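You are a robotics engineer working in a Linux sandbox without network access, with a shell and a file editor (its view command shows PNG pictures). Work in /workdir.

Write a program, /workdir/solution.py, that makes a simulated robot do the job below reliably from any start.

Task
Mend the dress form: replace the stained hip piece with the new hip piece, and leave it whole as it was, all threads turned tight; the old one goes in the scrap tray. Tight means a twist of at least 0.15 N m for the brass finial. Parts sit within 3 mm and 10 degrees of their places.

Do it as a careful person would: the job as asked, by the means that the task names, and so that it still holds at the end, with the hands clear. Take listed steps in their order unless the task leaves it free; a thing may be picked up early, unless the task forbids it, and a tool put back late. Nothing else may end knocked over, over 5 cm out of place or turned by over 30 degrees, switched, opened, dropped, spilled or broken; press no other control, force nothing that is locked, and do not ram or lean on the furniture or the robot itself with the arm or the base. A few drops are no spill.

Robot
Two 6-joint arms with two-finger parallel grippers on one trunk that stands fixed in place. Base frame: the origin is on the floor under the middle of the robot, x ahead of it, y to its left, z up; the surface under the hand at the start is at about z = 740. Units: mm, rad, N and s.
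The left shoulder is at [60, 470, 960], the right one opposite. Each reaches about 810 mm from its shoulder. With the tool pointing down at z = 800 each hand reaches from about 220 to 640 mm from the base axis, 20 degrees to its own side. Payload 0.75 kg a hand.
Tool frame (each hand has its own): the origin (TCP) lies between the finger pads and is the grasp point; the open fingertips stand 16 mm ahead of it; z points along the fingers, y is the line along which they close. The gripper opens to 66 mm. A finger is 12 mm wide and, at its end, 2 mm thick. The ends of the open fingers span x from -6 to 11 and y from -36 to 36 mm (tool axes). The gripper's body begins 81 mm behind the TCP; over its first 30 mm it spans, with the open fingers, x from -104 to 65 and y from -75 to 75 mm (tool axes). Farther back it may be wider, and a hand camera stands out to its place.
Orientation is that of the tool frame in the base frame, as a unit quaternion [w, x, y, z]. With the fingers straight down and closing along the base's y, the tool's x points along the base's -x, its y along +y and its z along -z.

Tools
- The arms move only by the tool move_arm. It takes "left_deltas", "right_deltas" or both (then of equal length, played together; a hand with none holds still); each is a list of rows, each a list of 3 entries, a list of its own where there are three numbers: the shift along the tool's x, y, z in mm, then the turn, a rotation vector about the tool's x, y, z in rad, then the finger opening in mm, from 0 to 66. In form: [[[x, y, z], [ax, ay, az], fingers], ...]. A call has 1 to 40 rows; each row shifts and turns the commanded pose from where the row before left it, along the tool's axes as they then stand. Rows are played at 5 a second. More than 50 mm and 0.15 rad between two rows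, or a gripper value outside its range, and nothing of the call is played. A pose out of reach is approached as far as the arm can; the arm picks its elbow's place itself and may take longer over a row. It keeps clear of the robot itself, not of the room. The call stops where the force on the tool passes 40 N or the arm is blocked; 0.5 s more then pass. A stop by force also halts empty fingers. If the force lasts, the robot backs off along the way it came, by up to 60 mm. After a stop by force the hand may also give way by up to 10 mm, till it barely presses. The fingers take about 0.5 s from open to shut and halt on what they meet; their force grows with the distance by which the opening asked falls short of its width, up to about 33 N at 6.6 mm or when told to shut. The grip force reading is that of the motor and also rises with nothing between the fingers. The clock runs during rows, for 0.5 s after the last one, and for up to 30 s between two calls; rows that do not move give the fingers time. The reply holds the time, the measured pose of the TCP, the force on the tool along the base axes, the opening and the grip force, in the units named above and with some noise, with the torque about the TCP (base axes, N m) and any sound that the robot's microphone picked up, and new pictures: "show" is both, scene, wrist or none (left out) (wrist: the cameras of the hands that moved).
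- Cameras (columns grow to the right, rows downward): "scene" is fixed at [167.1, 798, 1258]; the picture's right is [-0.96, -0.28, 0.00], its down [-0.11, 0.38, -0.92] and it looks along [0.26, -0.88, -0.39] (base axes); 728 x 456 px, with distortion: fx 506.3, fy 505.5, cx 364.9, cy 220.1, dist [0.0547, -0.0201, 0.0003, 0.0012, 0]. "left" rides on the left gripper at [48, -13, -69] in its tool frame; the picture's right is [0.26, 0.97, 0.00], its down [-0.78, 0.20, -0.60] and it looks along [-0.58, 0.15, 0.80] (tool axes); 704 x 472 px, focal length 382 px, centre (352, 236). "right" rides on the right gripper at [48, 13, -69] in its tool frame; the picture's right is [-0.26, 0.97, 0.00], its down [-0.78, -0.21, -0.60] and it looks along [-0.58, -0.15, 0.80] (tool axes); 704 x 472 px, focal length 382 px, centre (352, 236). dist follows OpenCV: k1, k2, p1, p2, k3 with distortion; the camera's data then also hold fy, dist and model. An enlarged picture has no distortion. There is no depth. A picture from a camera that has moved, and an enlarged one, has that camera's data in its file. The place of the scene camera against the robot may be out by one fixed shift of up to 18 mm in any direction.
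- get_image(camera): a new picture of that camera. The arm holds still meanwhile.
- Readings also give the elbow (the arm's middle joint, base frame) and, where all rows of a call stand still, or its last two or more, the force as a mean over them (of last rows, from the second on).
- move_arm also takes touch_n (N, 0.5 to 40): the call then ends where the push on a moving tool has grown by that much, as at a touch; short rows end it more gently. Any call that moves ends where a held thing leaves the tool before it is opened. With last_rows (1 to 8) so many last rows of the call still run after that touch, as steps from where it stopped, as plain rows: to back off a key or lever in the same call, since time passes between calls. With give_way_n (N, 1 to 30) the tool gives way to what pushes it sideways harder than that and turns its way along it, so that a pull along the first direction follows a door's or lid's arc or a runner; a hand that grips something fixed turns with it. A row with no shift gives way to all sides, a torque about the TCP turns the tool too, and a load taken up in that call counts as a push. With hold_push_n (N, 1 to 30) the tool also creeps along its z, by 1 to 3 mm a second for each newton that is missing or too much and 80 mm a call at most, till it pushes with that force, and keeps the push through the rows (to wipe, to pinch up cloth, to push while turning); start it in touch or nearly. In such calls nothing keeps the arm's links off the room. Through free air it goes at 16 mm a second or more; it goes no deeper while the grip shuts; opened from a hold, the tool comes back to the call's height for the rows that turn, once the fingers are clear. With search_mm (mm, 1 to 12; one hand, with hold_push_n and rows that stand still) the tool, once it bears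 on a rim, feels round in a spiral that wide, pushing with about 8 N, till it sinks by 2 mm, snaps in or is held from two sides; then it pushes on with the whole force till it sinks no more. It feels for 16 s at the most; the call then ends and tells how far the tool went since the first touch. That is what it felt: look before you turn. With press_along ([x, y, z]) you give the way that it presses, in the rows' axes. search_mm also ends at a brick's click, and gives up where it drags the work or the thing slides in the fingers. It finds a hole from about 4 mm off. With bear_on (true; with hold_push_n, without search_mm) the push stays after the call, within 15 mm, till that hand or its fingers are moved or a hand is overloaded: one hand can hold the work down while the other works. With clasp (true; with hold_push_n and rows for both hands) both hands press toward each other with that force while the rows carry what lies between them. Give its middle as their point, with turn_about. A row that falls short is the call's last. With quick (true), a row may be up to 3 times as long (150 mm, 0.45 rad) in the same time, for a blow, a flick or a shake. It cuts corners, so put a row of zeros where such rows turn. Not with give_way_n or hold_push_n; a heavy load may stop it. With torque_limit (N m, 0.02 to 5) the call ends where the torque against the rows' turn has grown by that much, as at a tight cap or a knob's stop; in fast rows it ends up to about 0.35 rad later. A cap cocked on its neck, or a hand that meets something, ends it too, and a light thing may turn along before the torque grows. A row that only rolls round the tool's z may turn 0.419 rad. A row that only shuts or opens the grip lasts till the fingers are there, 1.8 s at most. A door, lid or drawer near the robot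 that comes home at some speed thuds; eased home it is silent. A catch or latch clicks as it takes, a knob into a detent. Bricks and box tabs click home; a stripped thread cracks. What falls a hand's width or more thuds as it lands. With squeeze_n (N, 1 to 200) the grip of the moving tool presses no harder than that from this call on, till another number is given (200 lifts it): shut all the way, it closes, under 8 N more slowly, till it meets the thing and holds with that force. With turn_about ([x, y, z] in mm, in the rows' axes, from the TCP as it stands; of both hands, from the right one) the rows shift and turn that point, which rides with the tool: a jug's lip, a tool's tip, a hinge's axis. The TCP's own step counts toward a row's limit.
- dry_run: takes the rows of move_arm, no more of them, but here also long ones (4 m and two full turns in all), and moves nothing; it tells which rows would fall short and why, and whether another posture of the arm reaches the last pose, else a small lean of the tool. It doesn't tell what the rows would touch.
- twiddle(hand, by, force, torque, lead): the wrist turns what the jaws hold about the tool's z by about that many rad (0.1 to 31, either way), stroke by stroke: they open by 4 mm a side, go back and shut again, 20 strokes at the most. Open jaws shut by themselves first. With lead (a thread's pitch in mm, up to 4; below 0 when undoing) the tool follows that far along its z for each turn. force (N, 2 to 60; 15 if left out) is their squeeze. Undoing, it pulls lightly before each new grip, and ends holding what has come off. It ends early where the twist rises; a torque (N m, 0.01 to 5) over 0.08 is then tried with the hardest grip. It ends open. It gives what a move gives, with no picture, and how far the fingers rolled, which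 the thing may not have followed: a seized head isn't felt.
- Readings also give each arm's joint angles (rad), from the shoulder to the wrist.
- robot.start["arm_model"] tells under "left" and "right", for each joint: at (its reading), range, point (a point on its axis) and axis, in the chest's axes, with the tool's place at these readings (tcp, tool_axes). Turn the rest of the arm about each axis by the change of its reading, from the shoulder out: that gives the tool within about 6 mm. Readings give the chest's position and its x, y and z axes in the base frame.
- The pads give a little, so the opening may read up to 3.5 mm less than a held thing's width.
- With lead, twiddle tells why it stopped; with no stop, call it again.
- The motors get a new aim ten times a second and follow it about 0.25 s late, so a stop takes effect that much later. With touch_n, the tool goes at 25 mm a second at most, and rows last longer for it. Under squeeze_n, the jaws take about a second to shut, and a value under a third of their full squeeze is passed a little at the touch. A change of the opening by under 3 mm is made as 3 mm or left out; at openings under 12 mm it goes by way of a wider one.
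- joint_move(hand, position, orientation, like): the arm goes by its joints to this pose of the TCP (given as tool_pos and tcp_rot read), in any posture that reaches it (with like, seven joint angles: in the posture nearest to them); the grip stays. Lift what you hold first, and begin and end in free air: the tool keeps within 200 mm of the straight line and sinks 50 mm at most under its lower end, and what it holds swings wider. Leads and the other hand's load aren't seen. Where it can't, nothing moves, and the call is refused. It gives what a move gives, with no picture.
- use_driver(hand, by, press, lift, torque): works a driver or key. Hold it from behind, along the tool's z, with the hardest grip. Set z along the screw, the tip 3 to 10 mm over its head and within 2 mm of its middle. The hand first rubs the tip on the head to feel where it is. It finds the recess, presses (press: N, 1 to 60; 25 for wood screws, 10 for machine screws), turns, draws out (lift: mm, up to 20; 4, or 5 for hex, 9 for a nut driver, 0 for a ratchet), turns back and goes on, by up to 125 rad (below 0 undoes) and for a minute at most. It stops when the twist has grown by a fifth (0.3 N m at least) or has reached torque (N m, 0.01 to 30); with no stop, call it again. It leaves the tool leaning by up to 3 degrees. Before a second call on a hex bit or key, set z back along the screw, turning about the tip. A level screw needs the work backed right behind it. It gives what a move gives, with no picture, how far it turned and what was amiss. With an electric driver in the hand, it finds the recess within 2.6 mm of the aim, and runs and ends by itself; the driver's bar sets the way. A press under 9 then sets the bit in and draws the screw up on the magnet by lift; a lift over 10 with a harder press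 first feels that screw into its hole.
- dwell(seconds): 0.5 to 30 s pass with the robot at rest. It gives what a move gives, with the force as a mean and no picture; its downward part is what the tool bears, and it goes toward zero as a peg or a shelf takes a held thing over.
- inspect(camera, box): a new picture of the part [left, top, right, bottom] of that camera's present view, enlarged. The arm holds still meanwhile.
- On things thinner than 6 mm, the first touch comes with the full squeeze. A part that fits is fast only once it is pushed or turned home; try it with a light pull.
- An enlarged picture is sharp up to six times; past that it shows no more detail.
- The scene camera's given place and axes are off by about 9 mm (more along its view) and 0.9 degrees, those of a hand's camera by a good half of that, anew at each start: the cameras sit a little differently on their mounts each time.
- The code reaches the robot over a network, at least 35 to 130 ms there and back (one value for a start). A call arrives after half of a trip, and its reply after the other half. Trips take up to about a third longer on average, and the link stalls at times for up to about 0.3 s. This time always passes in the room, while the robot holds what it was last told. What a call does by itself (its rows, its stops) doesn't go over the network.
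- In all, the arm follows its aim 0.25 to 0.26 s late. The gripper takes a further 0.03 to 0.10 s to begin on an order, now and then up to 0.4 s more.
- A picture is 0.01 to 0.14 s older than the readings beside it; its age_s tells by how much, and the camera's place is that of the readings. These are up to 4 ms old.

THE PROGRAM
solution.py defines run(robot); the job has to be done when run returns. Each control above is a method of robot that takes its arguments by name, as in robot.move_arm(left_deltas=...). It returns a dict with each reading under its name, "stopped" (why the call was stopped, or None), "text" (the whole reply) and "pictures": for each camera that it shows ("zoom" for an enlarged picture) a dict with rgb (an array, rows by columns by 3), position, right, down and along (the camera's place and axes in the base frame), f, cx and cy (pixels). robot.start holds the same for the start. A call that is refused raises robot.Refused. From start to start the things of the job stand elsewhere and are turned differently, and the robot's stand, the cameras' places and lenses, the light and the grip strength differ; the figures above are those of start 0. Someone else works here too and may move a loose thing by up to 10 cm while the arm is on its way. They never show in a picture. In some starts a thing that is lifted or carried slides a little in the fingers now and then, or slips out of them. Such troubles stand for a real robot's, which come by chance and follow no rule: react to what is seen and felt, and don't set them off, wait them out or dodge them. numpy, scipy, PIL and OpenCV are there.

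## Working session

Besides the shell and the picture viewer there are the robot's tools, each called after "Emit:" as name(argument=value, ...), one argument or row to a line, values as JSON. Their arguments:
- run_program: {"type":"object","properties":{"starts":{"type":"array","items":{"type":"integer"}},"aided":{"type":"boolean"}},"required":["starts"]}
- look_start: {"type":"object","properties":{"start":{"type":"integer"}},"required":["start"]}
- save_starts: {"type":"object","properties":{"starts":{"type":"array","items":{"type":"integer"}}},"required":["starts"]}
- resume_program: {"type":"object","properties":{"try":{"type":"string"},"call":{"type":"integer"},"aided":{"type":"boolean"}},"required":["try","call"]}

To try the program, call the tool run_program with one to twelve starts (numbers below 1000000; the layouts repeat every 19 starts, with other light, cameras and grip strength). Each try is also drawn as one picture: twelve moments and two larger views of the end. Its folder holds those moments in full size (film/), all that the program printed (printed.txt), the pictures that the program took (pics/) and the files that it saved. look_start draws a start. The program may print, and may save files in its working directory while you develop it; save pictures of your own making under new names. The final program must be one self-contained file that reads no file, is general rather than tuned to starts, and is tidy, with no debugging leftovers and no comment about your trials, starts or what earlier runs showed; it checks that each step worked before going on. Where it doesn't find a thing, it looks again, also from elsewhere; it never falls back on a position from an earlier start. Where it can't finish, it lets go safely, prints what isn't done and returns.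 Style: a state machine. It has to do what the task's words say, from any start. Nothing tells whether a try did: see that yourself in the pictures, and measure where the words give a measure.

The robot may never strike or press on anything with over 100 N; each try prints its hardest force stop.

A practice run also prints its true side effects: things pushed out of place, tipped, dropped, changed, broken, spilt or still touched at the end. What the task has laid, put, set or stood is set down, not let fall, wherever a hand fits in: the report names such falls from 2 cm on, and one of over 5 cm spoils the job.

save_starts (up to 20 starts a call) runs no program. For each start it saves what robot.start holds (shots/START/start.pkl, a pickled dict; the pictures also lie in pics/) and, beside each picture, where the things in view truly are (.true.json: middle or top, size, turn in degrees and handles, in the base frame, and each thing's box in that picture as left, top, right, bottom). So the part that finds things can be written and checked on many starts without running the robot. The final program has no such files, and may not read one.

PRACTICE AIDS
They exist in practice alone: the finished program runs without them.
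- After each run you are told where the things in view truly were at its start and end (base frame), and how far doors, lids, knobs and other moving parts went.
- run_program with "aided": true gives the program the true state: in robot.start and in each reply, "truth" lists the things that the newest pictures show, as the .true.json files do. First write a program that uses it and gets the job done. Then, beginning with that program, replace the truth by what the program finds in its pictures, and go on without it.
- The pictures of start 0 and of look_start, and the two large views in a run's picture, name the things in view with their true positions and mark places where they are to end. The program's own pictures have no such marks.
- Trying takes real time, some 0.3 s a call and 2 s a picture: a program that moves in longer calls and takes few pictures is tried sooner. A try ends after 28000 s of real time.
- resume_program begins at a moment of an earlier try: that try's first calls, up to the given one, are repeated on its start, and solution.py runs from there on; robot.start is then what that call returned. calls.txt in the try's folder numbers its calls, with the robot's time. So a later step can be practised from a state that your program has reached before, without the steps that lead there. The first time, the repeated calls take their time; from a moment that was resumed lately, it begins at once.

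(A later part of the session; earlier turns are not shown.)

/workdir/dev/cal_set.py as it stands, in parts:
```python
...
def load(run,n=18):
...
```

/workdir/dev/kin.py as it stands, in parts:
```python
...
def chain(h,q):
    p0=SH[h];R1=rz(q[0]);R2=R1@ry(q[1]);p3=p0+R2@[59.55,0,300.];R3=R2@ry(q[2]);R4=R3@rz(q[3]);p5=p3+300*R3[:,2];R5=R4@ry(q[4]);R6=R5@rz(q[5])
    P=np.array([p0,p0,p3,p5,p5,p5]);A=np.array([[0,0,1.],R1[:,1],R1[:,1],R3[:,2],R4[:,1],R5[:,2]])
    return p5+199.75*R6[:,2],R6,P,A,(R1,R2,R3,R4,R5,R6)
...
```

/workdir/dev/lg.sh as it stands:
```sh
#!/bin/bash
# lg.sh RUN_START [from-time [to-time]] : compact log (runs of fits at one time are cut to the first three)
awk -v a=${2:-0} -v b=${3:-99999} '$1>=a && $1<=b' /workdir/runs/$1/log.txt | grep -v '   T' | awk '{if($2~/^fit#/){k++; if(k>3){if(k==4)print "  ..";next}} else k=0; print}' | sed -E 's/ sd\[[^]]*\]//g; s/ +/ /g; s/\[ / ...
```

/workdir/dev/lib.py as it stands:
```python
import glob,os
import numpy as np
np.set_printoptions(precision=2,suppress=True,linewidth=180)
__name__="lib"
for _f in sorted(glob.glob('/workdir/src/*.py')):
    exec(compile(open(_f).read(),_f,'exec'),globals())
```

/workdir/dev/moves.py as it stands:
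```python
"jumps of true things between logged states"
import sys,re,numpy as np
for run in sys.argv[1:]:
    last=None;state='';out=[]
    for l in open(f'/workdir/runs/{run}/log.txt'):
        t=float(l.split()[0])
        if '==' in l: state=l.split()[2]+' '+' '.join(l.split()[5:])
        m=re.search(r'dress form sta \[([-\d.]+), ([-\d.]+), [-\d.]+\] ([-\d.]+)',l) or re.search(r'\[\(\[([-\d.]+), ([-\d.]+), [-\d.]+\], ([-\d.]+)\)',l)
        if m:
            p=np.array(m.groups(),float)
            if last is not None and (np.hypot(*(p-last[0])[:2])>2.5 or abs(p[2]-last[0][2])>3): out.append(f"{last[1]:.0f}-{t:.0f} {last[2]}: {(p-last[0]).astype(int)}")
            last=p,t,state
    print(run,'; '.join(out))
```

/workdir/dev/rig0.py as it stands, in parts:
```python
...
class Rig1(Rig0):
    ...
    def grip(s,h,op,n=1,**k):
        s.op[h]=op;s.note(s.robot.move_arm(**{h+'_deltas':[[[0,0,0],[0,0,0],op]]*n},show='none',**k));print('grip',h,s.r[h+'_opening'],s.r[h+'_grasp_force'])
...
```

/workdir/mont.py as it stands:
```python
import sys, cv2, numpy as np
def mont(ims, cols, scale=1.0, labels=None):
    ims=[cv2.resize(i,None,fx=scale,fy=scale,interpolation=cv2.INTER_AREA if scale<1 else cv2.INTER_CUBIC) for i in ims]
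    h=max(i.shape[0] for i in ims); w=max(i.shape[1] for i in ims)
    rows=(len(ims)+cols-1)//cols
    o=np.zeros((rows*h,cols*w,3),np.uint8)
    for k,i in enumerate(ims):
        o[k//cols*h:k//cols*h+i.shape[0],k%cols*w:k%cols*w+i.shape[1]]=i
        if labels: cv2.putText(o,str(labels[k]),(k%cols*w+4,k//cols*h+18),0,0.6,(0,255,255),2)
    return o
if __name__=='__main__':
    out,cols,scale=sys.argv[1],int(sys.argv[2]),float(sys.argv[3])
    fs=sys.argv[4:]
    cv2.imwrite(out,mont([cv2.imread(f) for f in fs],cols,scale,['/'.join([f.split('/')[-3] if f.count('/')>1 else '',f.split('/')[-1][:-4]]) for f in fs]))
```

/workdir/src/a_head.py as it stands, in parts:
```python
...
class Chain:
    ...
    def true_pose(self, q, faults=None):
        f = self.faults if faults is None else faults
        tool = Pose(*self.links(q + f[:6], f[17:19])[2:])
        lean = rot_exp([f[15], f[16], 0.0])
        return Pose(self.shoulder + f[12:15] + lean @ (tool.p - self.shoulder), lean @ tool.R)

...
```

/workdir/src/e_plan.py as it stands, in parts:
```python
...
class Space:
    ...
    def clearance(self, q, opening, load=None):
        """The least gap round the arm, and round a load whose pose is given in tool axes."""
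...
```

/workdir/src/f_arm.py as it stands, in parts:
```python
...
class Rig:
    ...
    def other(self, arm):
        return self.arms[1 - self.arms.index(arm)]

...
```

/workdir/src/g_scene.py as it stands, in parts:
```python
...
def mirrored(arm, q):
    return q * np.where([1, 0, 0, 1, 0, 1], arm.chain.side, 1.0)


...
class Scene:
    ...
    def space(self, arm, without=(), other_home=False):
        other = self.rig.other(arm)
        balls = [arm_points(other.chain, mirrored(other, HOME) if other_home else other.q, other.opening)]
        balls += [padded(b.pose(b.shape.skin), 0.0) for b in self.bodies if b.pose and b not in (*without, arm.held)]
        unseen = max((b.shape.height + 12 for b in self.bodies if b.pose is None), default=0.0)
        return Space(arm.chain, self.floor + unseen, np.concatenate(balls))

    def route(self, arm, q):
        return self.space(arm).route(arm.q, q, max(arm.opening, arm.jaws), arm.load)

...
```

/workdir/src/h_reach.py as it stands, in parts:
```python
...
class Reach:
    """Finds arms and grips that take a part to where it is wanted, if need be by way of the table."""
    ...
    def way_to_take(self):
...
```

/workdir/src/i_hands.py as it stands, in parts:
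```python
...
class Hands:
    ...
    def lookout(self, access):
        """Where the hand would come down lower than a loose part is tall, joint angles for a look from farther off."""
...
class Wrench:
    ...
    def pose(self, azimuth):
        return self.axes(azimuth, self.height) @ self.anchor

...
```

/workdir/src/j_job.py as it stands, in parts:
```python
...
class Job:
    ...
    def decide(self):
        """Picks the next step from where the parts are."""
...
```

Emit:
run_program(
  starts=[10,11,13,14,15,16,17,18],
  aided=true,
)

```text
start 10: the program ran to its end; ended at 1137 s after 308 calls; force stops 0; side effects: none; picture: runs/034_start10/film.png
truly, at the start (base frame, mm): dress form stand middle [475.0, 115.0, 851.0], turned -72.0 degrees; new hip piece middle [388.0, 283.0, 783.0], turned 11.0 degrees; bust piece middle [473.0, 115.0, 894.0], turned -72.0 degrees; oak neck ring middle [475.0, 115.0, 943.0], turned -72.0 degrees; brass finial middle [475.0, 115.0, 964.0], turned -72.0 degrees; stained hip piece middle [475.0, 115.0, 819.0], turned -72.0 degrees; form scrap top [414.0, -263.0, 744.0], turned -64.0 degrees; spare part board middle [447.0, 321.0, 746.0], turned -104.0 degrees; scrap tray middle [414.0, -263.0, 757.0], turned -64.0 degrees
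truly, at the end (base frame, mm): dress form stand middle [476.0, 117.0, 851.0], turned -70.0 degrees; new hip piece middle [388.0, 283.0, 783.0], turned 11.0 degrees; bust piece middle [578.0, 299.0, 788.0], turned -91.0 degrees; oak neck ring middle [333.0, 111.0, 745.0], turned -96.0 degrees; brass finial middle [333.0, -5.0, 756.0], turned -11.0 degrees; stained hip piece middle [476.0, 117.0, 819.0], turned -70.0 degrees; form scrap top [414.0, -263.0, 744.0], turned -64.0 degrees; spare part board middle [447.0, 321.0, 746.0], turned -104.0 degrees; scrap tray middle [414.0, -263.0, 757.0], turned -64.0 degrees
(forced drop) bust piece
PUT: forced drop
RECOVER: the bust piece is nowhere to be seen
RECOVER: the bust piece is nowhere to be seen
Not done: the stained hip piece is not in the tray; the new hip piece is not on the form; the bust piece is not on the form; the neck ring is not on the form; the finial is not on the form; the finial has not been tightened; the bust piece was not found again

start 11: the program ran to its end; ended at 838 s after 337 calls; force stops 0; side effects: none; picture: runs/034_start11/film.png
truly, at the start (base frame, mm): dress form stand middle [398.0, 25.0, 851.0], turned -131.0 degrees; new hip piece middle [469.0, 287.0, 778.0], turned 22.0 degrees; bust piece middle [397.0, 26.0, 894.0], turned -131.0 degrees; brass finial middle [398.0, 25.0, 964.0], turned -131.0 degrees; stained hip piece middle [398.0, 25.0, 819.0], turned -131.0 degrees; form scrap top [444.0, -201.0, 744.0], turned -64.0 degrees; scrap tray middle [444.0, -201.0, 757.0], turned -64.0 degrees; spare part board middle [411.0, 393.0, 746.0], turned -107.0 degrees
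truly, at the end (base frame, mm): dress form stand middle [399.0, 26.0, 851.0], turned -131.0 degrees; new hip piece middle [399.0, 25.0, 819.0], turned -132.0 degrees; bust piece middle [581.0, 148.0, 763.0], turned -179.0 degrees; oak neck ring middle [560.0, -375.0, 745.0], turned 73.0 degrees; brass finial middle [291.0, 116.0, 756.0], turned -123.0 degrees; stained hip piece middle [415.0, -173.0, 775.0], turned -139.0 degrees; form scrap top [444.0, -201.0, 744.0], turned -64.0 degrees; spare part board middle [411.0, 393.0, 746.0], turned -107.0 degrees
(forced drop) bust piece
PUT: forced drop
TAKE: no hand can take the bust piece where it has to go
TAKE: no hand can take the bust piece where it has to go
TAKE: no hand can take the bust piece where it has to go
TAKE: no hand can take the bust piece where it has to go
TAKE: no hand can take the bust piece where it has to go
TAKE: no hand can take the bust piece where it has to go
TAKE: no hand can take the bust piece where it has to go
TAKE: no hand can take the bust piece where it has to go
TAKE: no hand can take the bust piece where it has to go
Not done: the bust piece is not on the form; the neck ring is not on the form; the finial is not on the form; the finial has not been tightened

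start 13: the program ran to its end; ended at 672 s after 230 calls; force stops 0; side effects: none; picture: runs/034_start13/film.png
truly, at the start (base frame, mm): dress form stand middle [304.0, 55.0, 851.0], turned -41.0 degrees; new hip piece middle [320.0, 382.0, 777.0], turned -164.0 degrees; bust piece middle [302.0, 53.0, 894.0], turned -41.0 degrees; oak neck ring middle [304.0, 55.0, 943.0], turned -41.0 degrees; brass finial middle [304.0, 55.0, 964.0], turned -41.0 degrees; stained hip piece middle [304.0, 55.0, 819.0], turned -41.0 degrees; form scrap top [394.0, -291.0, 744.0], turned -91.0 degrees; spare part board middle [313.0, 278.0, 746.0], turned -110.0 degrees; scrap tray middle [394.0, -291.0, 757.0], turned -91.0 degrees
truly, at the end (base frame, mm): dress form stand middle [304.0, 54.0, 851.0], turned -41.0 degrees; new hip piece middle [320.0, 382.0, 777.0], turned -164.0 degrees; bust piece middle [279.0, -113.0, 784.0], turned -27.0 degrees; oak neck ring middle [544.0, 272.0, 745.0], turned 0.0 degrees; brass finial middle [472.0, 117.0, 756.0], turned -165.0 degrees; stained hip piece middle [518.0, -221.0, 766.0], turned 73.0 degrees; scrap tray middle [392.0, -291.0, 757.0], turned -90.0 degrees; spare part board middle [313.0, 278.0, 746.0], turned -110.0 degrees
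(forced drop) stained hip piece
PUT: forced drop
TAKE: no hand can take the stained hip piece where it has to go
TAKE: no hand can take the stained hip piece where it has to go
TAKE: no hand can take the stained hip piece where it has to go
TAKE: no hand can take the stained hip piece where it has to go
TAKE: no hand can take the stained hip piece where it has to go
TAKE: no hand can take the stained hip piece where it has to go
TAKE: no hand can take the stained hip piece where it has to go
TAKE: no hand can take the stained hip piece where it has to go
TAKE: no hand can take the stained hip piece where it has to go
Not done: the stained hip piece is not in the tray; the new hip piece is not on the form; the bust piece is not on the form; the neck ring is not on the form; the finial is not on the form; the finial has not been tightened

start 14: the program ran to its end; ended at 1380 s after 708 calls; force stops 0; side effects: none; picture: runs/034_start14/film.png
truly, at the start (base frame, mm): dress form stand middle [479.0, 67.0, 851.0], turned -112.0 degrees; new hip piece middle [349.0, 294.0, 781.0], turned 16.0 degrees; bust piece middle [477.0, 68.0, 894.0], turned -112.0 degrees; oak neck ring middle [479.0, 67.0, 943.0], turned -112.0 degrees; brass finial middle [479.0, 67.0, 964.0], turned -112.0 degrees; stained hip piece middle [479.0, 67.0, 819.0], turned -112.0 degrees; form scrap top [341.0, -214.0, 744.0], turned -82.0 degrees; scrap tray middle [341.0, -214.0, 757.0], turned -82.0 degrees; spare part board middle [426.0, 337.0, 746.0], turned -71.0 degrees
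truly, at the end (base frame, mm): dress form stand middle [483.0, 70.0, 851.0], turned -114.0 degrees; new hip piece middle [484.0, 70.0, 819.0], turned 64.0 degrees; bust piece middle [482.0, 71.0, 894.0], turned -113.0 degrees; oak neck ring middle [484.0, 70.0, 943.0], turned 170.0 degrees; brass finial middle [483.0, 70.0, 964.0], turned 42.0 degrees; stained hip piece middle [353.0, -221.0, 775.0], turned -81.0 degrees; form scrap top [342.0, -213.0, 744.0], turned -82.0 degrees; spare part board middle [426.0, 337.0, 746.0], turned -71.0 degrees
PUT: the left arm fell short of its aim
TAKE: the neck ring is not where it was
The finial is tightened to 0.26 N m.
The dress form is mended and the stained hip piece is in the scrap tray.

start 15: the program ran to its end; ended at 713 s after 260 calls; force stops 0; side effects: none; picture: runs/034_start15/film.png
truly, at the start (base frame, mm): dress form stand middle [482.0, 145.0, 851.0], turned -81.0 degrees; new hip piece middle [418.0, 456.0, 781.0], turned -70.0 degrees; bust piece middle [480.0, 144.0, 894.0], turned -81.0 degrees; oak neck ring middle [482.0, 145.0, 943.0], turned -81.0 degrees; brass finial middle [482.0, 145.0, 964.0], turned -81.0 degrees; stained hip piece middle [482.0, 145.0, 819.0], turned -81.0 degrees; form scrap top [438.0, -192.0, 744.0], turned -71.0 degrees; spare part board middle [471.0, 388.0, 746.0], turned -63.0 degrees
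truly, at the end (base frame, mm): dress form stand middle [483.0, 146.0, 851.0], turned -80.0 degrees; new hip piece middle [483.0, 146.0, 819.0], turned 104.0 degrees; bust piece middle [366.0, 221.0, 784.0], turned -49.0 degrees; oak neck ring middle [329.0, 105.0, 745.0], turned -96.0 degrees; brass finial middle [366.0, 30.0, 756.0], turned 140.0 degrees; stained hip piece middle [415.0, -163.0, 775.0], turned -41.0 degrees; form scrap top [438.0, -192.0, 744.0], turned -71.0 degrees; spare part board middle [471.0, 388.0, 746.0], turned -63.0 degrees
(forced drop) neck ring
PUT: forced drop
TAKE: the left arm finds no free way
TAKE: the left arm finds no free way
TAKE: the left arm finds no free way
TAKE: the left arm finds no free way
TAKE: the left arm finds no free way
TAKE: the left arm finds no free way
TAKE: the left arm finds no free way
TAKE: the left arm finds no free way
TAKE: the left arm finds no free way
Not done: the bust piece is not on the form; the neck ring is not on the form; the finial is not on the form; the finial has not been tightened

start 16: the program ran to its end; ended at 827 s after 364 calls; force stops 0; side effects: none; picture: runs/034_start16/film.png
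truly, at the start (base frame, mm): dress form stand middle [502.0, 101.0, 851.0], turned -124.0 degrees; new hip piece middle [429.0, 426.0, 777.0], turned -5.0 degrees; bust piece middle [501.0, 103.0, 894.0], turned -124.0 degrees; oak neck ring middle [502.0, 101.0, 943.0], turned -124.0 degrees; brass finial middle [502.0, 101.0, 964.0], turned -124.0 degrees; stained hip piece middle [502.0, 101.0, 819.0], turned -124.0 degrees; form scrap top [396.0, -251.0, 744.0], turned -52.0 degrees; scrap tray middle [396.0, -251.0, 757.0], turned -52.0 degrees; spare part board middle [447.0, 329.0, 746.0], turned -91.0 degrees
truly, at the end (base frame, mm): dress form stand middle [502.0, 101.0, 851.0], turned -124.0 degrees; new hip piece middle [502.0, 101.0, 819.0], turned -127.0 degrees; bust piece middle [633.0, -364.0, 763.0], turned 141.0 degrees; oak neck ring middle [365.0, 151.0, 745.0], turned 144.0 degrees; brass finial middle [329.0, 74.0, 756.0], turned -83.0 degrees; stained hip piece middle [396.0, -233.0, 775.0], turned 112.0 degrees; form scrap top [396.0, -251.0, 744.0], turned -52.0 degrees; spare part board middle [447.0, 329.0, 746.0], turned -91.0 degrees; scrap tray middle [396.0, -251.0, 757.0], turned -52.0 degrees
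(forced drop) bust piece
PUT: forced drop
TAKE: the right arm stopped in row 15 (right hand): the held thing left the tool; the commanded pose is now the measured one
TAKE: no hand can take the bust piece where it has to go
TAKE: no hand can take the bust piece where it has to go
TAKE: no hand can take the bust piece where it has to go
TAKE: no hand can take the bust piece where it has to go
TAKE: no hand can take the bust piece where it has to go
TAKE: no hand can take the bust piece where it has to go
TAKE: no hand can take the bust piece where it has to go
TAKE: no hand can take the bust piece where it has to go
Not done: the bust piece is not on the form; the neck ring is not on the form; the finial is not on the form; the finial has not been tightened

start 17: the program ran to its end; ended at 993 s after 386 calls; force stops 0; side effects: form finial on the floor; picture: runs/034_start17/film.png
truly, at the start (base frame, mm): dress form stand middle [453.0, -52.0, 851.0], turned -98.0 degrees; new hip piece middle [513.0, 203.0, 783.0], turned -14.0 degrees; bust piece middle [451.0, -52.0, 894.0], turned -98.0 degrees; oak neck ring middle [453.0, -52.0, 943.0], turned -98.0 degrees; brass finial middle [453.0, -52.0, 964.0], turned -98.0 degrees; stained hip piece middle [453.0, -52.0, 819.0], turned -98.0 degrees; form scrap top [398.0, -360.0, 744.0], turned -76.0 degrees; scrap tray middle [398.0, -360.0, 757.0], turned -76.0 degrees; spare part board middle [467.0, 247.0, 746.0], turned -88.0 degrees
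truly, at the end (base frame, mm): dress form stand middle [454.0, -54.0, 851.0], turned -99.0 degrees; new hip piece middle [453.0, -54.0, 819.0], turned -99.0 degrees; bust piece middle [452.0, -53.0, 894.0], turned -101.0 degrees; oak neck ring middle [455.0, -54.0, 943.0], turned -146.0 degrees; stained hip piece middle [408.0, -356.0, 775.0], turned -76.0 degrees; form scrap top [398.0, -360.0, 744.0], turned -76.0 degrees; scrap tray middle [398.0, -360.0, 757.0], turned -76.0 degrees
(forced drop) finial
PUT: forced drop
TAKE: no hand can take the finial where it has to go
TAKE: no hand can take the finial where it has to go
TAKE: no hand can take the finial where it has to go
TAKE: no hand can take the finial where it has to go
TAKE: no hand can take the finial where it has to go
TAKE: no hand can take the finial where it has to go
TAKE: no hand can take the finial where it has to go
TAKE: no hand can take the finial where it has to go
TAKE: no hand can take the finial where it has to go
Not done: the finial is not on the form; the finial has not been tightened

start 18: the program ran to its end; ended at 1592 s after 773 calls; force stops 0; side effects: none; picture: runs/034_start18/film.png
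truly, at the start (base frame, mm): dress form stand middle [500.0, -94.0, 851.0], turned -49.0 degrees; new hip piece middle [503.0, 287.0, 778.0], turned 31.0 degrees; bust piece middle [498.0, -95.0, 894.0], turned -49.0 degrees; oak neck ring middle [500.0, -94.0, 943.0], turned -49.0 degrees; brass finial middle [500.0, -94.0, 964.0], turned -49.0 degrees; stained hip piece middle [500.0, -94.0, 819.0], turned -49.0 degrees; form scrap top [358.0, -342.0, 744.0], turned -92.0 degrees; scrap tray middle [358.0, -342.0, 757.0], turned -92.0 degrees; spare part board middle [428.0, 217.0, 746.0], turned -117.0 degrees
truly, at the end (base frame, mm): dress form stand middle [500.0, -95.0, 851.0], turned -48.0 degrees; new hip piece middle [501.0, -95.0, 819.0], turned -47.0 degrees; bust piece middle [499.0, -97.0, 894.0], turned -46.0 degrees; oak neck ring middle [500.0, -96.0, 943.0], turned -64.0 degrees; brass finial middle [500.0, -95.0, 964.0], turned 60.0 degrees; stained hip piece middle [345.0, -353.0, 775.0], turned -77.0 degrees; scrap tray middle [358.0, -342.0, 757.0], turned -92.0 degrees
(forced drop) new hip piece
PUT: forced drop
PUT: the right arm stopped in row 9 (right hand): the held thing left the tool; the commanded pose is now the measured one
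The finial is tightened to 0.26 N m.
The dress form is mended and the stained hip piece is in the scrap tray.
```

```bash
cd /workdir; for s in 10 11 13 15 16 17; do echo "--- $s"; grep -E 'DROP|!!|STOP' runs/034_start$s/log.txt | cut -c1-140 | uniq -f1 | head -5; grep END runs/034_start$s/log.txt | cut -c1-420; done
```

```text
--- 10
 501.5 DROP bust piece [539.5 296.  898.6] yaw-61 tilt1.7
 506.6 !! Trouble('forced drop')
 815.1 !! Hopeless('the bust piece is nowhere to be seen')
1136.6 END dress form sta [476.0, 117.0, 851.0] -70.0 0; new hip piece [388.0, 283.0, 783.0] 11.0 0; bust piece [578.0, 299.0, 788.0] -91.0 41; oak neck ring [333.0, 111.0, 745.0] -96.0 0; brass finial [333.0, -5.0, 756.0] -11.0 0; stained hip pi [476.0, 117.0, 819.0] -70.0 0; spare part boa [447.0, 321.0, 746.0] -104.0 0; scrap tray [414.0, -263.0, 757.0] -64.0 0
--- 11
 789.5 DROP bust piece [599.3 209.2 880.9] yaw-96 tilt61.0
 794.5 !! Trouble('forced drop')
 833.0 !! Trouble('no hand can take the bust piece where it has to go')
 838.4 END dress form sta [399.0, 26.0, 851.0] -131.0 0; new hip piece [399.0, 25.0, 819.0] -132.0 0; bust piece [581.0, 148.0, 763.0] -179.0 91; brass finial [291.0, 116.0, 756.0] -123.0 0; stained hip pi [415.0, -173.0, 775.0] -139.0 0; spare part boa [411.0, 393.0, 746.0] -107.0 0; oak neck ring [560.0, -375.0, 745.0] 73.0 0; scrap tray [444.0, -201.0, 757.0] -64.0 0; pink foam inse [724.0, 490.0, 567.0] -90.0 0; 
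--- 13
 527.1 DROP stained hip piece [336.7 -96.9 918.6] yaw113 tilt62.7
 532.1 !! Trouble('forced drop')
 667.1 !! Trouble('no hand can take the stained hip piece where it has to go')
 671.8 END dress form sta [304.0, 54.0, 851.0] -41.0 0; new hip piece [320.0, 382.0, 777.0] -164.0 12; bust piece [279.0, -113.0, 784.0] -27.0 0; oak neck ring [544.0, 272.0, 745.0] 0.0 0; brass finial [472.0, 117.0, 756.0] -165.0 0; stained hip pi [518.0, -221.0, 766.0] 73.0 99; spare part boa [313.0, 278.0, 746.0] -110.0 0; scrap tray [392.0, -291.0, 757.0] -90.0 0
--- 15
 486.7 DROP neck ring [325.3 113.3 970.2] yaw-96 tilt0.1
 490.6 !! Trouble('forced drop')
 562.4 !! Trouble('the left arm finds no free way')
 713.0 END dress form sta [483.0, 146.0, 851.0] -80.0 0; new hip piece [483.0, 146.0, 819.0] 104.0 0; bust piece [366.0, 221.0, 784.0] -49.0 0; oak neck ring [329.0, 105.0, 745.0] -96.0 0; brass finial [366.0, 30.0, 756.0] 140.0 0; stained hip pi [415.0, -163.0, 775.0] -41.0 0; spare part boa [471.0, 388.0, 746.0] -63.0 0; scrap tray [438.0, -192.0, 757.0] -71.0 0; pink foam inse [774.0, 490.0, 567.0] -90.0 0
--- 16
 569.9 DROP bust piece [ 542.6 -383.9  824.3] yaw87 tilt32.5
 574.6 !! Trouble('forced drop')
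 619.6 STOP stopped in row 15 (right hand): the held thing left the tool; the commanded pose is now the measured one
 619.6 !! Trouble('the right arm stopped in row 15 (right hand): the held thing left the tool; the commanded pose is now the measured one')
 814.0 !! Trouble('no hand can take the bust piece where it has to go')
 826.7 END dress form sta [502.0, 101.0, 851.0] -124.0 0; new hip piece [502.0, 101.0, 819.0] -127.0 0; bust piece [633.0, -364.0, 763.0] 141.0 88; oak neck ring [365.0, 151.0, 745.0] 144.0 0; brass finial [329.0, 74.0, 756.0] -83.0 0; stained hip pi [396.0, -233.0, 775.0] 112.0 0; spare part boa [447.0, 329.0, 746.0] -91.0 0; scrap tray [396.0, -251.0, 757.0] -52.0 0
--- 17
 472.6 DROP finial [ 526.3 -164.1  969.5] yaw-157 tilt0.7
 477.1 !! Trouble('forced drop')
 962.3 !! Trouble('no hand can take the finial where it has to go')
 992.6 END dress form sta [454.0, -54.0, 851.0] -99.0 0; new hip piece [453.0, -54.0, 819.0] -99.0 0; bust piece [452.0, -53.0, 894.0] -101.0 0; oak neck ring [455.0, -54.0, 943.0] -146.0 0; brass finial [684.0, -571.0, 13.0] -70.0 90; stained hip pi [408.0, -356.0, 775.0] -76.0 0; scrap tray [398.0, -360.0, 757.0] -76.0 0; spare part boa [467.0, 247.0, 746.0] -88.0 0
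```

View /workdir/runs/034_start10/film.png

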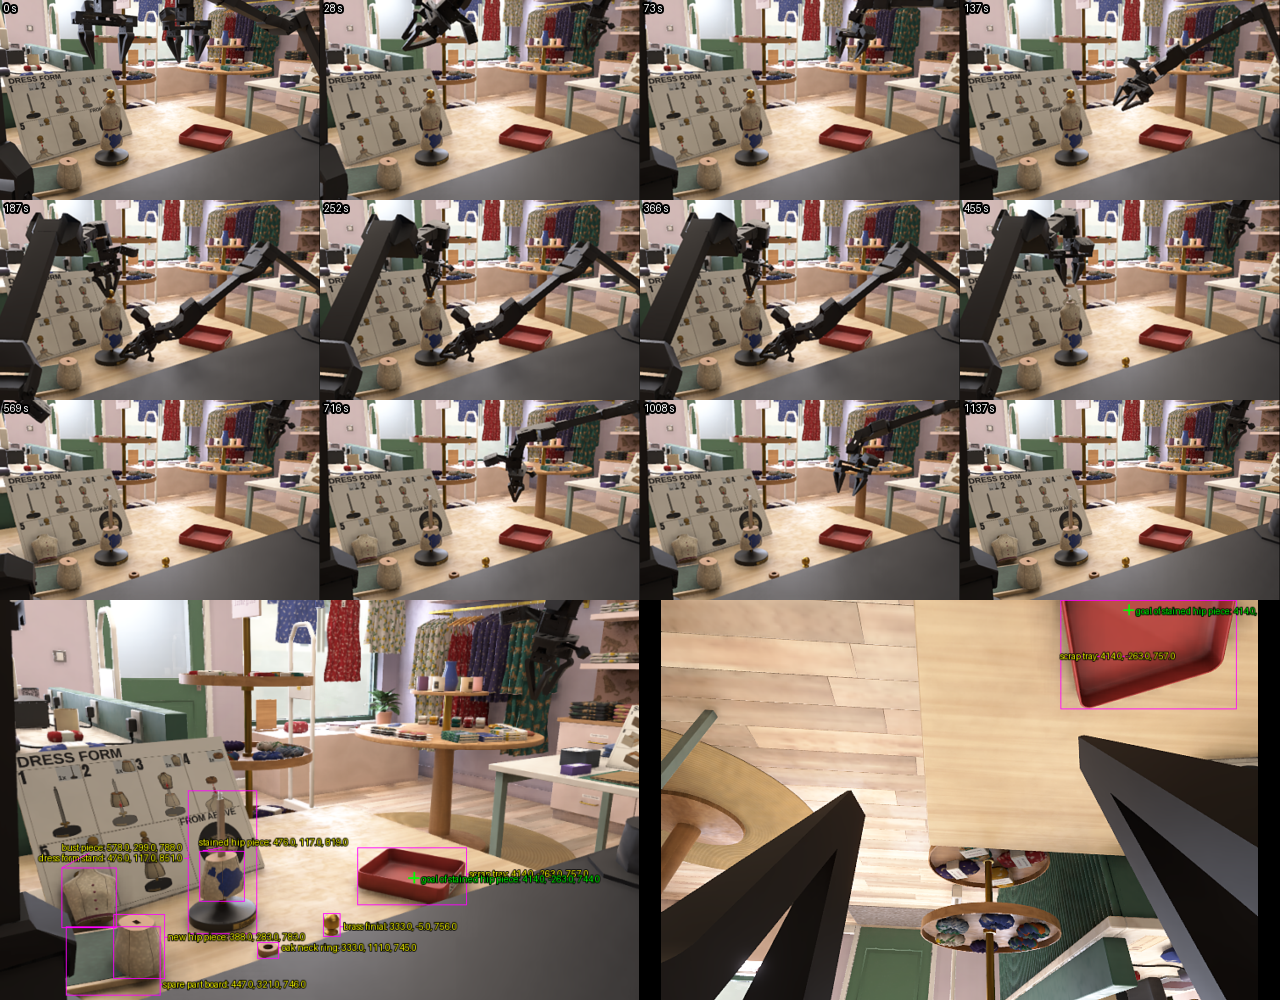

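```bash
cd /workdir && cat src/b_shapes.py | sed -n 1,288p; grep -n "^def aim" -A8 src/a_head.py
```

```text
# ------------------------------------------------------------------ shapes

def span_inside(normals, offsets, start, way):
    """The part of each segment start + t * way (t from 0 to 1) that lies behind all planes."""
    rate = way @ normals.T
    t = (offsets - start @ normals.T) / np.where(np.abs(rate) < 1e-9, 1e-9, rate)
    entering = rate <= -1e-9
    return np.where(entering, t, 0.0).max(1).clip(min=0.0), np.where(entering, 1.0, t).min(1).clip(max=1.0)


class Hull:
    """A convex solid round its corners."""

    def __init__(self, corners):
        self.corners = np.array(corners, float)
        hull = ConvexHull(self.corners)
        planes = np.unique(hull.equations.round(6), axis=0)
        self.normals, self.offsets, self.faces = planes[:, :3], -planes[:, 3], self.corners[hull.simplices]

    def skin(self):
        shares = np.array([(i, j, 30 - i - j) for i in range(31) for j in range(31 - i)]) / 30
        cell = max(10.0, np.ptp(self.corners, axis=0).max() / 20)
        return np.r_[self.corners, thinned((shares @ self.faces).reshape(-1, 3), cell)]

    def distance(self, points):
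        return (self.normals @ points.T - self.offsets[:, None]).max(0)

    def hides(self, points, eye, slack):
        enter, leave = span_inside(self.normals, self.offsets - slack, points, eye - points)
        return enter < leave

    def outline(self, eye):
        return np.zeros((0, 7))


def box(xs, ys, zs):
    return Hull(list(itertools.product(xs, ys, zs)))


class Loft:
    """An upright solid with oval sections.

    Its rows hold height, half length (x), half width (y) and the chest's swell towards -y.
    Rows of two make it round.
    """

    def __init__(self, rows, squareness=2.0, step=2.5, chest=(0.0, 1.0)):
        self.rows = np.array([(*row, row[1], 0.0) if len(row) == 2 else (*row, 0.0)[:4] for row in rows], float)
        self.squareness, self.step, self.chest = squareness, step, chest
        levels = np.concatenate([np.linspace(a[0] + 0.02, b[0] - 0.02, int(np.linalg.norm(b - a) / step) + 2)
                                 for a, b in zip(self.rows, self.rows[1:])])[:, None]
        turn = np.linspace(0, 2 * np.pi, 61)
        self.grid = self.surface(levels, turn)
        self.normals = unit(np.cross(self.surface(levels, turn + 0.01) - self.surface(levels, turn - 0.01),
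                                     self.surface(levels + 0.01, turn) - self.grid))
        self.corners = self.grid[:, ::5].reshape(-1, 3)
        self.bounds = box(*zip(self.grid.min((0, 1)), self.grid.max((0, 1))))

    def raised(self, dz):
        return Loft(self.rows + [dz, 0, 0, 0], self.squareness, self.step, self.chest)

    def skin(self):
        lid = [self.grid[-1] * [scale, scale, 1.0] for scale in np.linspace(0, 0.8, 5)]
        return thinned(np.concatenate([*self.grid[::-1], *lid]), 5.0)

    def column(self, k, z):
        return np.interp(z, self.rows[:, 0], self.rows[:, k])

    def half_width(self, x, y, z):
        if not self.rows[:, 3].any():
            return self.column(2, z)
        middle, spread = self.chest
        swell = np.exp(-((x - middle) / spread) ** 2) + np.exp(-((x + middle) / spread) ** 2)
        return self.column(2, z) + (y < 0) * self.column(3, z) * swell

    def surface(self, z, turn):
        c, s = np.cos(turn), np.sin(turn)
        scale = (np.abs(c) ** self.squareness + np.abs(s) ** self.squareness) ** (-1 / self.squareness)
        x = self.column(1, z) * c * scale
        return np.stack(np.broadcast_arrays(x, self.half_width(x, s, z) * s * scale, z), -1)

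    def distance(self, points):
        x, y, z = np.moveaxis(points, -1, 0)
        n = self.squareness
        size = (np.abs(x / self.column(1, z)) ** n + np.abs(y / self.half_width(x, y, z)) ** n + 1e-9) ** (1 / n)
        radial = (np.hypot(x, y) + 1e-3) * (1 - 1 / size)
        axial = np.maximum(self.rows[0, 0] - z, z - self.rows[-1, 0])
        return np.where((radial > 0) & (axial > 0), np.hypot(radial, axial), np.maximum(radial, axial))

    def hides(self, points, eye, slack):
        enter, leave = span_inside(self.bounds.normals, self.bounds.offsets, points, eye - points)
        hidden = enter < leave
        t = np.linspace(enter[hidden], leave[hidden], 26)[1:-1, :, None]
        hidden[hidden] = (self.distance(points[hidden] + t * (eye - points[hidden])) < -slack).any(0)
        return hidden

    def outline(self, eye):
        """Marks along the silhouette."""
        facing = ((eye - self.grid) * self.normals).sum(-1)
        both = np.concatenate([self.grid, self.normals], -1)
        found = []
        for f, v in ((facing, both), (facing.T[::2], both.transpose(1, 0, 2)[::2])):
            i, j = np.nonzero(f[:, :-1] * f[:, 1:] < 0)
            found.append(v[i, j] + (f[i, j] / (f[i, j] - f[i, j + 1]))[:, None] * (v[i, j + 1] - v[i, j]))
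        found = thinned(np.concatenate(found), self.step)
        return np.c_[found[:, :3], unit(np.cross(found[:, 3:], eye - found[:, :3])), np.zeros(len(found))]

    def rim(self, z, scale=1.0):
        return curve(self.surface(z, np.linspace(0, 2 * np.pi, 121)) * [scale, scale, 1.0], self.step)

    def seam(self, turn):
        return curve(self.surface(self.rows[:, 0], turn) + 0.15 * rot_z(turn)[:, 0], self.step, width=0.8)


def curve(corners, step, width=0.0):
    """Marks along a polyline: place, tangent and, for a dark line instead of an edge, its width."""
    corners = np.array(corners, float)
    length = np.r_[0, np.cumsum(np.linalg.norm(np.diff(corners, axis=0), axis=1))]
    count = max(int(length[-1] / step), 1)
    at = (np.arange(count) + 0.5) * length[-1] / count
    before, after = (np.transpose([np.interp(at + d, length, c) for c in corners.T]) for d in (-0.2, 0.2))
    return np.c_[(before + after) / 2, unit(after - before), np.full(count, width)]


def oblong(half_x, half_y, z, step, corner=0.6):
    """Marks along a level rectangle, short of its corners."""
    a, b = half_x - corner, half_y - corner
    return np.concatenate([curve([(s * x0, s * y0, z), (s * x1, s * y1, z)], step) for s in (1, -1)
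                           for x0, y0, x1, y1 in ((-a, half_y, a, half_y), (half_x, -b, half_x, b))])


def circle(radius, z, step):
    return curve(rot_z(np.linspace(0, 2 * np.pi, 121)) @ [radius, 0.0, z], step)


class Shape:
    """Solids and the edges and lines that show on them; it looks the same after a turn by period."""

    def __init__(self, solids, marks=(), period=2 * np.pi):
        self.solids, self.period = solids, period
        self.marks = np.concatenate([np.zeros((0, 7)), *marks])
        self.corners = np.concatenate([s.corners for s in solids])
        self.middle = (self.corners.min(0) + self.corners.max(0)) / 2
        self.radius = np.linalg.norm(self.corners - self.middle, axis=1).max()
        self.height = self.corners[:, 2].max()

    def skin(self):
        """Points all over the surface."""
        return np.concatenate([s.skin() for s in self.solids])

    def distance(self, points):
        return np.min([s.distance(points) for s in self.solids], axis=0)

    def hides(self, points, eye, slack):
        return np.any([s.hides(points, eye, slack) for s in self.solids], axis=0)

    def contour(self, eye):
        """The marks that show from there."""
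        marks = np.concatenate([self.marks, *(s.outline(eye) for s in self.solids)])
        return marks[~self.hides(marks[:, :3], eye, 0.35)]

    @functools.lru_cache(maxsize=None)
    def sketch(self, towards):
        """A few of the marks that show from afar in that direction."""
        marks = self.contour(self.middle + 400 * unit(np.array(towards)))
        return marks[np.linspace(0, len(marks) - 1, 48).astype(int)].astype(np.float32)

    def resting(self, R, z):
        """The pose with these axes that has the middle over the origin and the lowest point at z."""
        return Pose([*-(R @ self.middle)[:2], z - (self.corners @ R[2]).min()], R)


class Body:
    """A shape at a place."""

    def __init__(self, name, shape, pose=None):
        self.name, self.shape, self.pose = name, shape, pose

    def at(self, pose):
        return Body(self.name, self.shape, pose)

    @property
    def middle(self):
        return self.pose(self.shape.middle)

    @property
    def corners(self):
        return self.pose(self.shape.corners)

    def distance(self, points):
        return self.shape.distance(self.pose.inv()(points))

    def hides(self, points, eye, slack=0.0):
        sight = points - eye
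        along = np.clip(sight @ (self.middle - eye) / np.maximum((sight ** 2).sum(1), 1e-9), 0, 1)
        near = np.linalg.norm(eye + along[:, None] * sight - self.middle, axis=1) < self.shape.radius - slack
        if near.any():
            inverse = self.pose.inv()
            near[near] = self.shape.hides(inverse(points[near]), inverse(eye), slack)
        return near


@functools.lru_cache(maxsize=None)
def hand_shape(opening, with_camera=False):
    """The gripper in tool axes."""
    fingers = [Hull([(x, side * (opening / 2 + y), z) for z, xs, ys in (
        (15.5, (-2, 9), (0, 2)), (-48, (-27, 25), (5.5, 29)), (-75, (-21, 21), (7, 29))) for x in xs for y in ys])
        for side in (1, -1)]
    body = [box((-21, 28), (-78, 78), (-104, -72)), box((-38, 28), (-32, 32), (-230, -104)),
            box((-116, -38), (-24, 24), (-141, -95))]
    return Shape(fingers + body + [box((28, 67), (-25, 25), (-104, -76))] * with_camera)


# ------------------------------------------------------------ the things

SLOT, SLOT_MOUTH = (6.4, 3.4), (8.4, 5.4)
POST_TOP, STUD_TOP = 206.5, 221.0


def seams(loft):
    return [loft.seam(turn) for turn in (0, 1.02, np.pi - 1.02, np.pi, np.pi + 1.02, -1.02)]


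def hip_shape():
    body = Loft([(0, 40.1, 27.5), (6, 40.6, 28.05), (12, 40.9, 28.3), (20, 40.2, 28.0), (30, 38.3, 26.65),
                 (40, 34.45, 24.1), (50, 31.0, 21.9), (62, 27.5, 20.0)], 2.26, 3.0)
    return Shape([body], [body.rim(0), body.rim(62), *seams(body), oblong(*SLOT, 62, 1.5),
                          oblong(*SLOT_MOUTH, 0, 2.5)], np.pi)


def bust_shape():
    body = Loft([(0, 28.0, 20.6), (10, 29.6, 20.4, 0.45), (20, 31.6, 21.0, 2.3), (28, 33.4, 21.5, 6.6),
                 (35, 35.0, 21.7, 9.8), (42, 35.95, 21.6, 8.9), (52, 37.5, 20.7, 4.7), (62.3, 40.6, 18.2, 0.9),
                 (66.9, 39.8, 16.9), (70.4, 36.6, 15.7), (76.4, 24.35, 13.9), (81, 16.55, 13.0), (84.9, 13.8, 12.8),
                 (88, 13.2, 13.0)], 2.26, 3.0, (13.6, 12.1))
    belt = Loft([(0.57, 28.2, 20.5), (5.0, 29.0, 21.0)], 2.26, 3.0)
    return Shape([body, belt], [belt.rim(0.57), belt.rim(5.0), body.rim(88), *seams(body), oblong(*SLOT, 88, 1.5),
                                oblong(*SLOT_MOUTH, 0, 2.5)])


def ring_shape():
    body = Loft([(0, 14.4), (1.25, 15.45), (8.2, 15.35), (10, 14.1)], step=1.6)
    return Shape([body], [body.rim(0), body.rim(10), circle(7.45, 0, 1.3), circle(7.45, 10, 1.3)], 0.0)


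def finial_shape():
    body = Loft([(0, 11.05), (1.75, 10.9), (4.7, 6.3), (8, 5.8), (12.3, 12.1), (21.4, 12.3), (25, 11.7),
                 (29.5, 7.5), (32, 1.9)], step=1.3)
    return Shape([body], [*(body.rim(z) for z in (0, 1.75, 4.7, 8)), circle(3.2, 0, 1.3)], 0.0)


def stand_shape():
    base = Loft([(0, 55.6), (14.5, 55.8), (15.3, 54.6), (21.5, 20), (28.3, 6)], step=4.0)
    stem, collar = Loft([(28.3, 5.8), (43.7, 5.8)]), Loft([(43.7, 17.8), (48, 17.8)])
    post = Loft([(48, 5.85, 2.9), (POST_TOP, 5.85, 2.9)], 12, 3.0)
    stud = Loft([(POST_TOP, 2.8), (219.6, 2.8), (STUD_TOP, 2.0)], step=1.0)
    return Shape([base, stem, collar, post, stud], [base.rim(0), base.rim(14.5), collar.rim(43.7), collar.rim(48),
                                                    oblong(5.85, 2.9, POST_TOP, 1.2), stud.rim(STUD_TOP)])


def tray_shape():
    sides = ((-85, -82), (82, 85))
    walls = [box(s, (-85, 85), (0, 35)) for s in sides] + [box((-85, 85), s, (0, 35)) for s in sides]
    return Shape([box((-85, 85), (-85, 85), (0, 4)), *walls],
                 [oblong(85, 85, 35, 6.0, 14), oblong(82, 82, 4, 6.0, 14), oblong(85, 85, 0, 6.0, 14)], np.pi / 2)


def board_shape():
    return Shape([box((-75, 75), (-80, 80), (0, 12))], [oblong(75, 80, 12, 6.0), oblong(67, 72, 12, 6.0)], np.pi)


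def table_shape():
    return Shape([box((-381, 381), (-610, 610), (-20, 0))], [oblong(381, 610, 0, 10.0)], np.pi)


def leaflet_shape():
    face = np.array([(-210, -96, 3), (210, -96, 3), (210, 53, 263), (-210, 53, 263)])
    return Shape([Hull(np.r_[face, face + [0, 3, -2]])], [curve(face[[k, k - 1]], 10.0) for k in range(4)])


@functools.lru_cache(maxsize=None)
def stacked(*layers):
    """One shape made of (shape, height) layers."""
    return Shape([solid.raised(z) for shape, z in layers for solid in shape.solids],
                 [shape.marks + z * np.eye(7)[2] for shape, z in layers])
76:def aim(azimuth, dip, roll=0.0):
77-    """Tool axes that point to an azimuth and dip; with no roll the camera is below."""
78-    return rot_z(np.radians(azimuth)) @ rot_y(np.radians(90 + dip)) @ rot_z(np.radians(roll))
79-
80-
81-def level(azimuth):
82-    return rot_z(np.radians(azimuth))[:, 0]
83-
84-
```

```bash
cd /workdir && grep -E '==|!!|STOP|SHORT| way ' runs/034_start15/log.txt | cut -c1-110 | sed -n 3,28p; grep -E 'SHORT' runs/034_start14/log.txt | cut -c1-220;  grep -E '!!' runs/034_start14/log.txt; python3 dev/moves.py 034_start14
```

```text
 168.0 == unscrew call 30 
 439.0 == put call 144 
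 439.0   way left dip90 az-55 cost76 [364.   38.  740.5] yaw-96 tilt0.0 0s
 464.4 == decide call 155 
 464.4 == take call 155 neck ring
 464.4   way left dip90 az-49 cost6 [481.4 149.7 939. ] yaw-79 tilt0.0 1s
 483.0 == put call 166 neck ring
 483.0   way left dip90 az-66 cost223 [326.  114.  740.5] yaw-96 tilt0.0 0s
 490.6 !! Trouble('forced drop')
 490.6 == recover call 170 
 521.7 == decide call 181 
 521.7 == take call 181 bust piece
 521.7   way left dip38 az-79 cost19 [481.3 149.2 850.9] yaw-79 tilt0.0 0s
 539.8 == put call 189 bust piece
 539.8   way left dip38 az-49 cost325 [364.  228.  740.5] yaw-48 tilt0.0 0s
 562.4 == decide call 200 
 562.4 == take call 200 stained hip piece
 562.4   way left dip20 az-79 cost83 [481.2 149.7 789.1] yaw-79 tilt0.0 1s
 562.4 !! Trouble('the left arm finds no free way')
 562.4 == recover call 200 
 565.9 == decide call 201 
 565.9 == take call 201 stained hip piece
 565.9   way left dip20 az-79 cost86 [481.2 149.7 789.1] yaw-79 tilt0.0 1s
 589.2 == put call 212 stained hip piece
 589.2   way left dip20 az-40 cost262 [ 414.5 -157.8  744.5] yaw-41 tilt0.0 0s
 613.1 == decide call 224 
 676.5 SHORT [('left hand out of reach, approached as far as the arm can', 'row 7 (row 7: joint 6 at its end (1 is at the shoulder); short by 1.0 mm and 0.087 rad)')]
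 676.5 !! OutOfReach('the left arm fell short of its aim')
 818.2 !! Lost('the neck ring is not where it was')
034_start14 
```

```bash
cd /workdir && grep -E '==|!!|STOP|SHORT| way ' runs/034_start15/log.txt | cut -c1-110 | sed -n 29,44p; dev/lg.sh 034_start14 640 690 | tail -22; dev/lg.sh 034_start14 805 850 | head -20
```

```text
 613.1 == take call 224 new hip piece
 613.1   way left dip33 az111 cost15 [418.2 451.  751.9] yaw111 tilt16.2 0s
 637.8 == put call 236 new hip piece
 637.8   way left dip33 az-79 cost21 [481.8 149.8 788.5] yaw-79 tilt0.0 0s
 692.9 == decide call 258 
 692.9 == take call 258 bust piece
 692.9   way left dip38 az-48 cost13 [365.3 224.9 740.5] yaw-48 tilt0.2 0s
 700.4 !! Trouble('the left arm finds no free way')
 700.4 == recover call 259 
 700.4 == decide call 259 
 700.4 == take call 259 bust piece
 700.4   way left dip38 az-48 cost13 [365.3 224.9 740.5] yaw-48 tilt0.2 0s
 700.4 !! Trouble('the left arm finds no free way')
 700.4 == recover call 259 
 700.4 == decide call 259 
 700.4 == take call 259 bust piece
 660.3 fit#77 1 new hip s0.82 n178 d[-0.7 0 -0.7 0 0.2 0.2]
 662.3 go left [-0.25 0.66 1.47 -0.36 1.65 2.69] err [-1.4 0.3 0.3]
 662.3 fit#78 1 new hip s0.84 n184 d[0.4 0 0.1 0 -0.1 0]
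 662.3 settle left [-1.7 0.6 -0.3 0.1 0.3 0.3] -> [-1.7 0.6 -0.3 0.1 0.3 0.3] miss 1.8 n0
 665.4 glide left [357 297 788] rest[0.5 -1 -1.4] F [0.5, -0.4, 1.2]
 665.4 fit#79 1 new hip s0.70 n134 d[0.1 0 0.4 -0.2 0.2 0.3]
 666.8 settle left [0.7 -0.9 -1 -0.2 0.5 0.4] -> [0 -0.2 0.2 -0.3 0.7 -0.1] miss 0.5 n1
 668.0 jaws left 0 {'squeeze_n': 28.0} 54.1
 671.3 glide left [357 297 839] rest[0.8 -0.5 -0.2] F [0.4, 0.1, -1.1]
 671.3 fit#80 1 new hip s0.69 n135 d[-0.2 0.1 0 0.2 -0.1 0.1]
 671.3 == put call 297 new hip
 671.3 way left dip33 az-112 cost31 [482.1 68.9 788.2] yaw67 tilt0.0 0s
 676.5 SHORT [('left hand out of reach, approached as far as the arm can', 'row 7 (row 7: joint 6 at its end (1 is at the shoulder
 676.5 !! OutOfReach('the left arm fell short of its aim')
 676.5 == recover call 299 
 676.5 fit#81 1 new hip s0.71 n135 d[0.1 0 0 0.1 -0.2 0.1]
 676.5 == decide call 300 
 676.5 == put call 300 new hip
 676.5 way left dip33 az-112 cost28 [482.1 68.9 788.2] yaw67 tilt0.0 0s
 682.5 go left [-0.44 0.73 0.87 -1.02 1.52 1.57] err [-0.2 -0.4 2.5]
 682.5 fit#82 1 new hip s0.70 n137 d[0.2 -0.2 0 -0.1 -0.1 0.4]
 687.3 go right [0.65 0.42 1.43 1.02 0.77 -1.43] err [-0.1 -1.7 1.1]
 808.4 go right [0 -0.51 1.87 0 1.5 -0.3] err [-1 1.1 -0.2]
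 816.3 go left [-0.94 0.51 1.52 -0.27 0.91 0.81] err [-0.6 -0.3 -0.2]
 816.3 fit#94 1 neck ring s0.71 n130 d[-0.3 -0.3 -0.3 -0.3 0.2 -0]
 818.2 go left [-0.96 0.67 1.48 -0.29 0.78 0.82] err [-0.7 1.5 1]
 818.2 fit#95 1 neck ring s0.00 n135 d[0.2 -0.3 0.1 0 0 0]
 818.2 !! Lost('the neck ring is not where it was')
 818.2 == recover call 363 
 824.3 go left [0 -0.51 1.87 0 1.5 0.3] err [1.4 0.6 -1]
 827.9 go right [0.75 0.2 1.78 0.47 1.13 -0.35] err [-1 -1.4 -1.9]
 832.8 go right [0.74 0.46 1.34 0.2 1.2 -2.35] err [0.6 0.4 0.7]
 837.7 go right [1.37 0.43 1.39 -0.27 1.39 0.49] err [1 -1.3 0.2]
 842.6 go right [1.42 0.77 0.84 -0.46 1.45 2.66] err [1.6 -0.5 0.6]
 842.6 fit#96 4 neck ring s0.81 n520 d[0.9 -0.1 0.7 0.9 -0.3 -1.3]
 846.0 go right [1.31 0.82 0.91 -0.31 1.62 2.15] err [0.1 0.7 2.5]
```

```bash
cd /workdir/dev && cat > off.py <<'EOF'
"a Job rebuilt from a dump, without a robot"
from dv import *
def job(path):
    D=pickle.load(open(path if path[0]=='/' else '/workdir/runs/'+path,'rb'))
    class R: Refused=KeyError;start=D['start']
    J=Job(R);sc=J.scene;by={b.name:b for b in sc.bodies}
    for b in sc.bodies: b.pose=D['poses'][b.name]
    sc.floor=D['floor'];sc.table_top=D['top'];sc.stack={by[n]:z for n,z in D['stack'].items()}
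    for a,d in zip(J.rig.arms,D['arms']):
        a.chain.faults=d['faults'];a.q=d['q'];a.jaws=d['jaws'];a.held=d['held'] and by[d['held']];a.carry=d['carry'];a.opening=d['jaws'] or D['grip'].width
    J.explored=True;J.hands.grip=D['grip'];return J
EOF
cat > /tmp/t.py <<'EOF'
import sys;sys.path.insert(0,'/workdir/dev')
from off import *
for f in ('034_start15/s200.pkl','034_start15/s259.pkl'):
    J=job(f);sc=J.scene;J.decide();a=Reach(sc,J.part).way_to_take();arm=a.arm;sp=sc.space(arm)
    print(J.part.name,arm.q,'other',J.rig.other(arm).q,'jaws',arm.jaws,a.grip.opening)
    for n,q in [('now',arm.q)]+[('look',q) for q in J.hands.lookout(a)]+[('backed',a.backed),('q',a.q)]:
        arm.jaws=a.grip.opening;t=time.time()
        print(n,q,arm.chain.true_pose(q).p.round(),[round(sp.clearance(q,o),1) for o in (a.grip.opening,66)],sc.route(arm,q) is not None,sp.route(mirrored(arm,HOME),q,a.grip.opening) is not None,f'{time.time()-t:.1f}')
    print({b.name:b.pose.p.round() for b in sc.bodies})
EOF
python3 /tmp/t.py
```

```text
stained hip piece [-0.47  0.35  2.74  0.44 -0.91 -0.02] other [-0.   -0.51  1.87  0.    1.5  -0.3 ] jaws 66.0 66.0
now [-0.47  0.35  2.74  0.44 -0.91 -0.02] [322. 272. 804.] [np.float64(18.2), np.float64(18.2)] True False 1.0
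backed [-0.17  0.55  2.01  1.5  -1.11 -0.61] [466. 227. 868.] [np.float64(38.9), np.float64(38.9)] False True 0.2
q [-0.34  0.67  1.87  1.36 -1.02 -0.61] [479. 158. 842.] [np.float64(7.7), np.float64(7.7)] False True 0.3
{'leaflet': array([808.,  49., 741.]), 'stand': array([481., 150., 741.]), 'scrap tray': array([ 438., -188.,  740.]), 'spare part board': array([467., 392., 740.]), 'new hip piece': array([418., 451., 752.]), 'stained hip piece': array([481., 150., 789.]), 'bust piece': array([365., 225., 741.]), 'neck ring': array([327., 107., 741.]), 'finial': array([365.,  33., 741.])}
bust piece [-0.26  0.44  2.01  1.66 -0.85 -0.85] other [ 0.   -0.51  1.87  0.    1.5  -0.3 ] jaws 63.0 63.0
now [-0.26  0.44  2.01  1.66 -0.85 -0.85] [464. 218. 865.] [np.float64(28.0), np.float64(28.0)] True True 0.0
backed [-0.48  0.3   2.74  0.43 -0.84 -0.03] [321. 274. 807.] [np.float64(18.3), np.float64(18.3)] False False 1.7
q [-0.58  0.55  2.51  0.32 -0.86 -0.01] [361. 230. 761.] [np.float64(4.0), np.float64(5.5)] False False 1.6
{'leaflet': array([808.,  49., 741.]), 'stand': array([481., 150., 741.]), 'scrap tray': array([ 440., -185.,  740.]), 'spare part board': array([467., 392., 740.]), 'new hip piece': array([481., 150., 789.]), 'stained hip piece': array([ 415., -159.,  745.]), 'bust piece': array([365., 225., 741.]), 'neck ring': array([327., 107., 741.]), 'finial': array([365.,  33., 741.])}
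```

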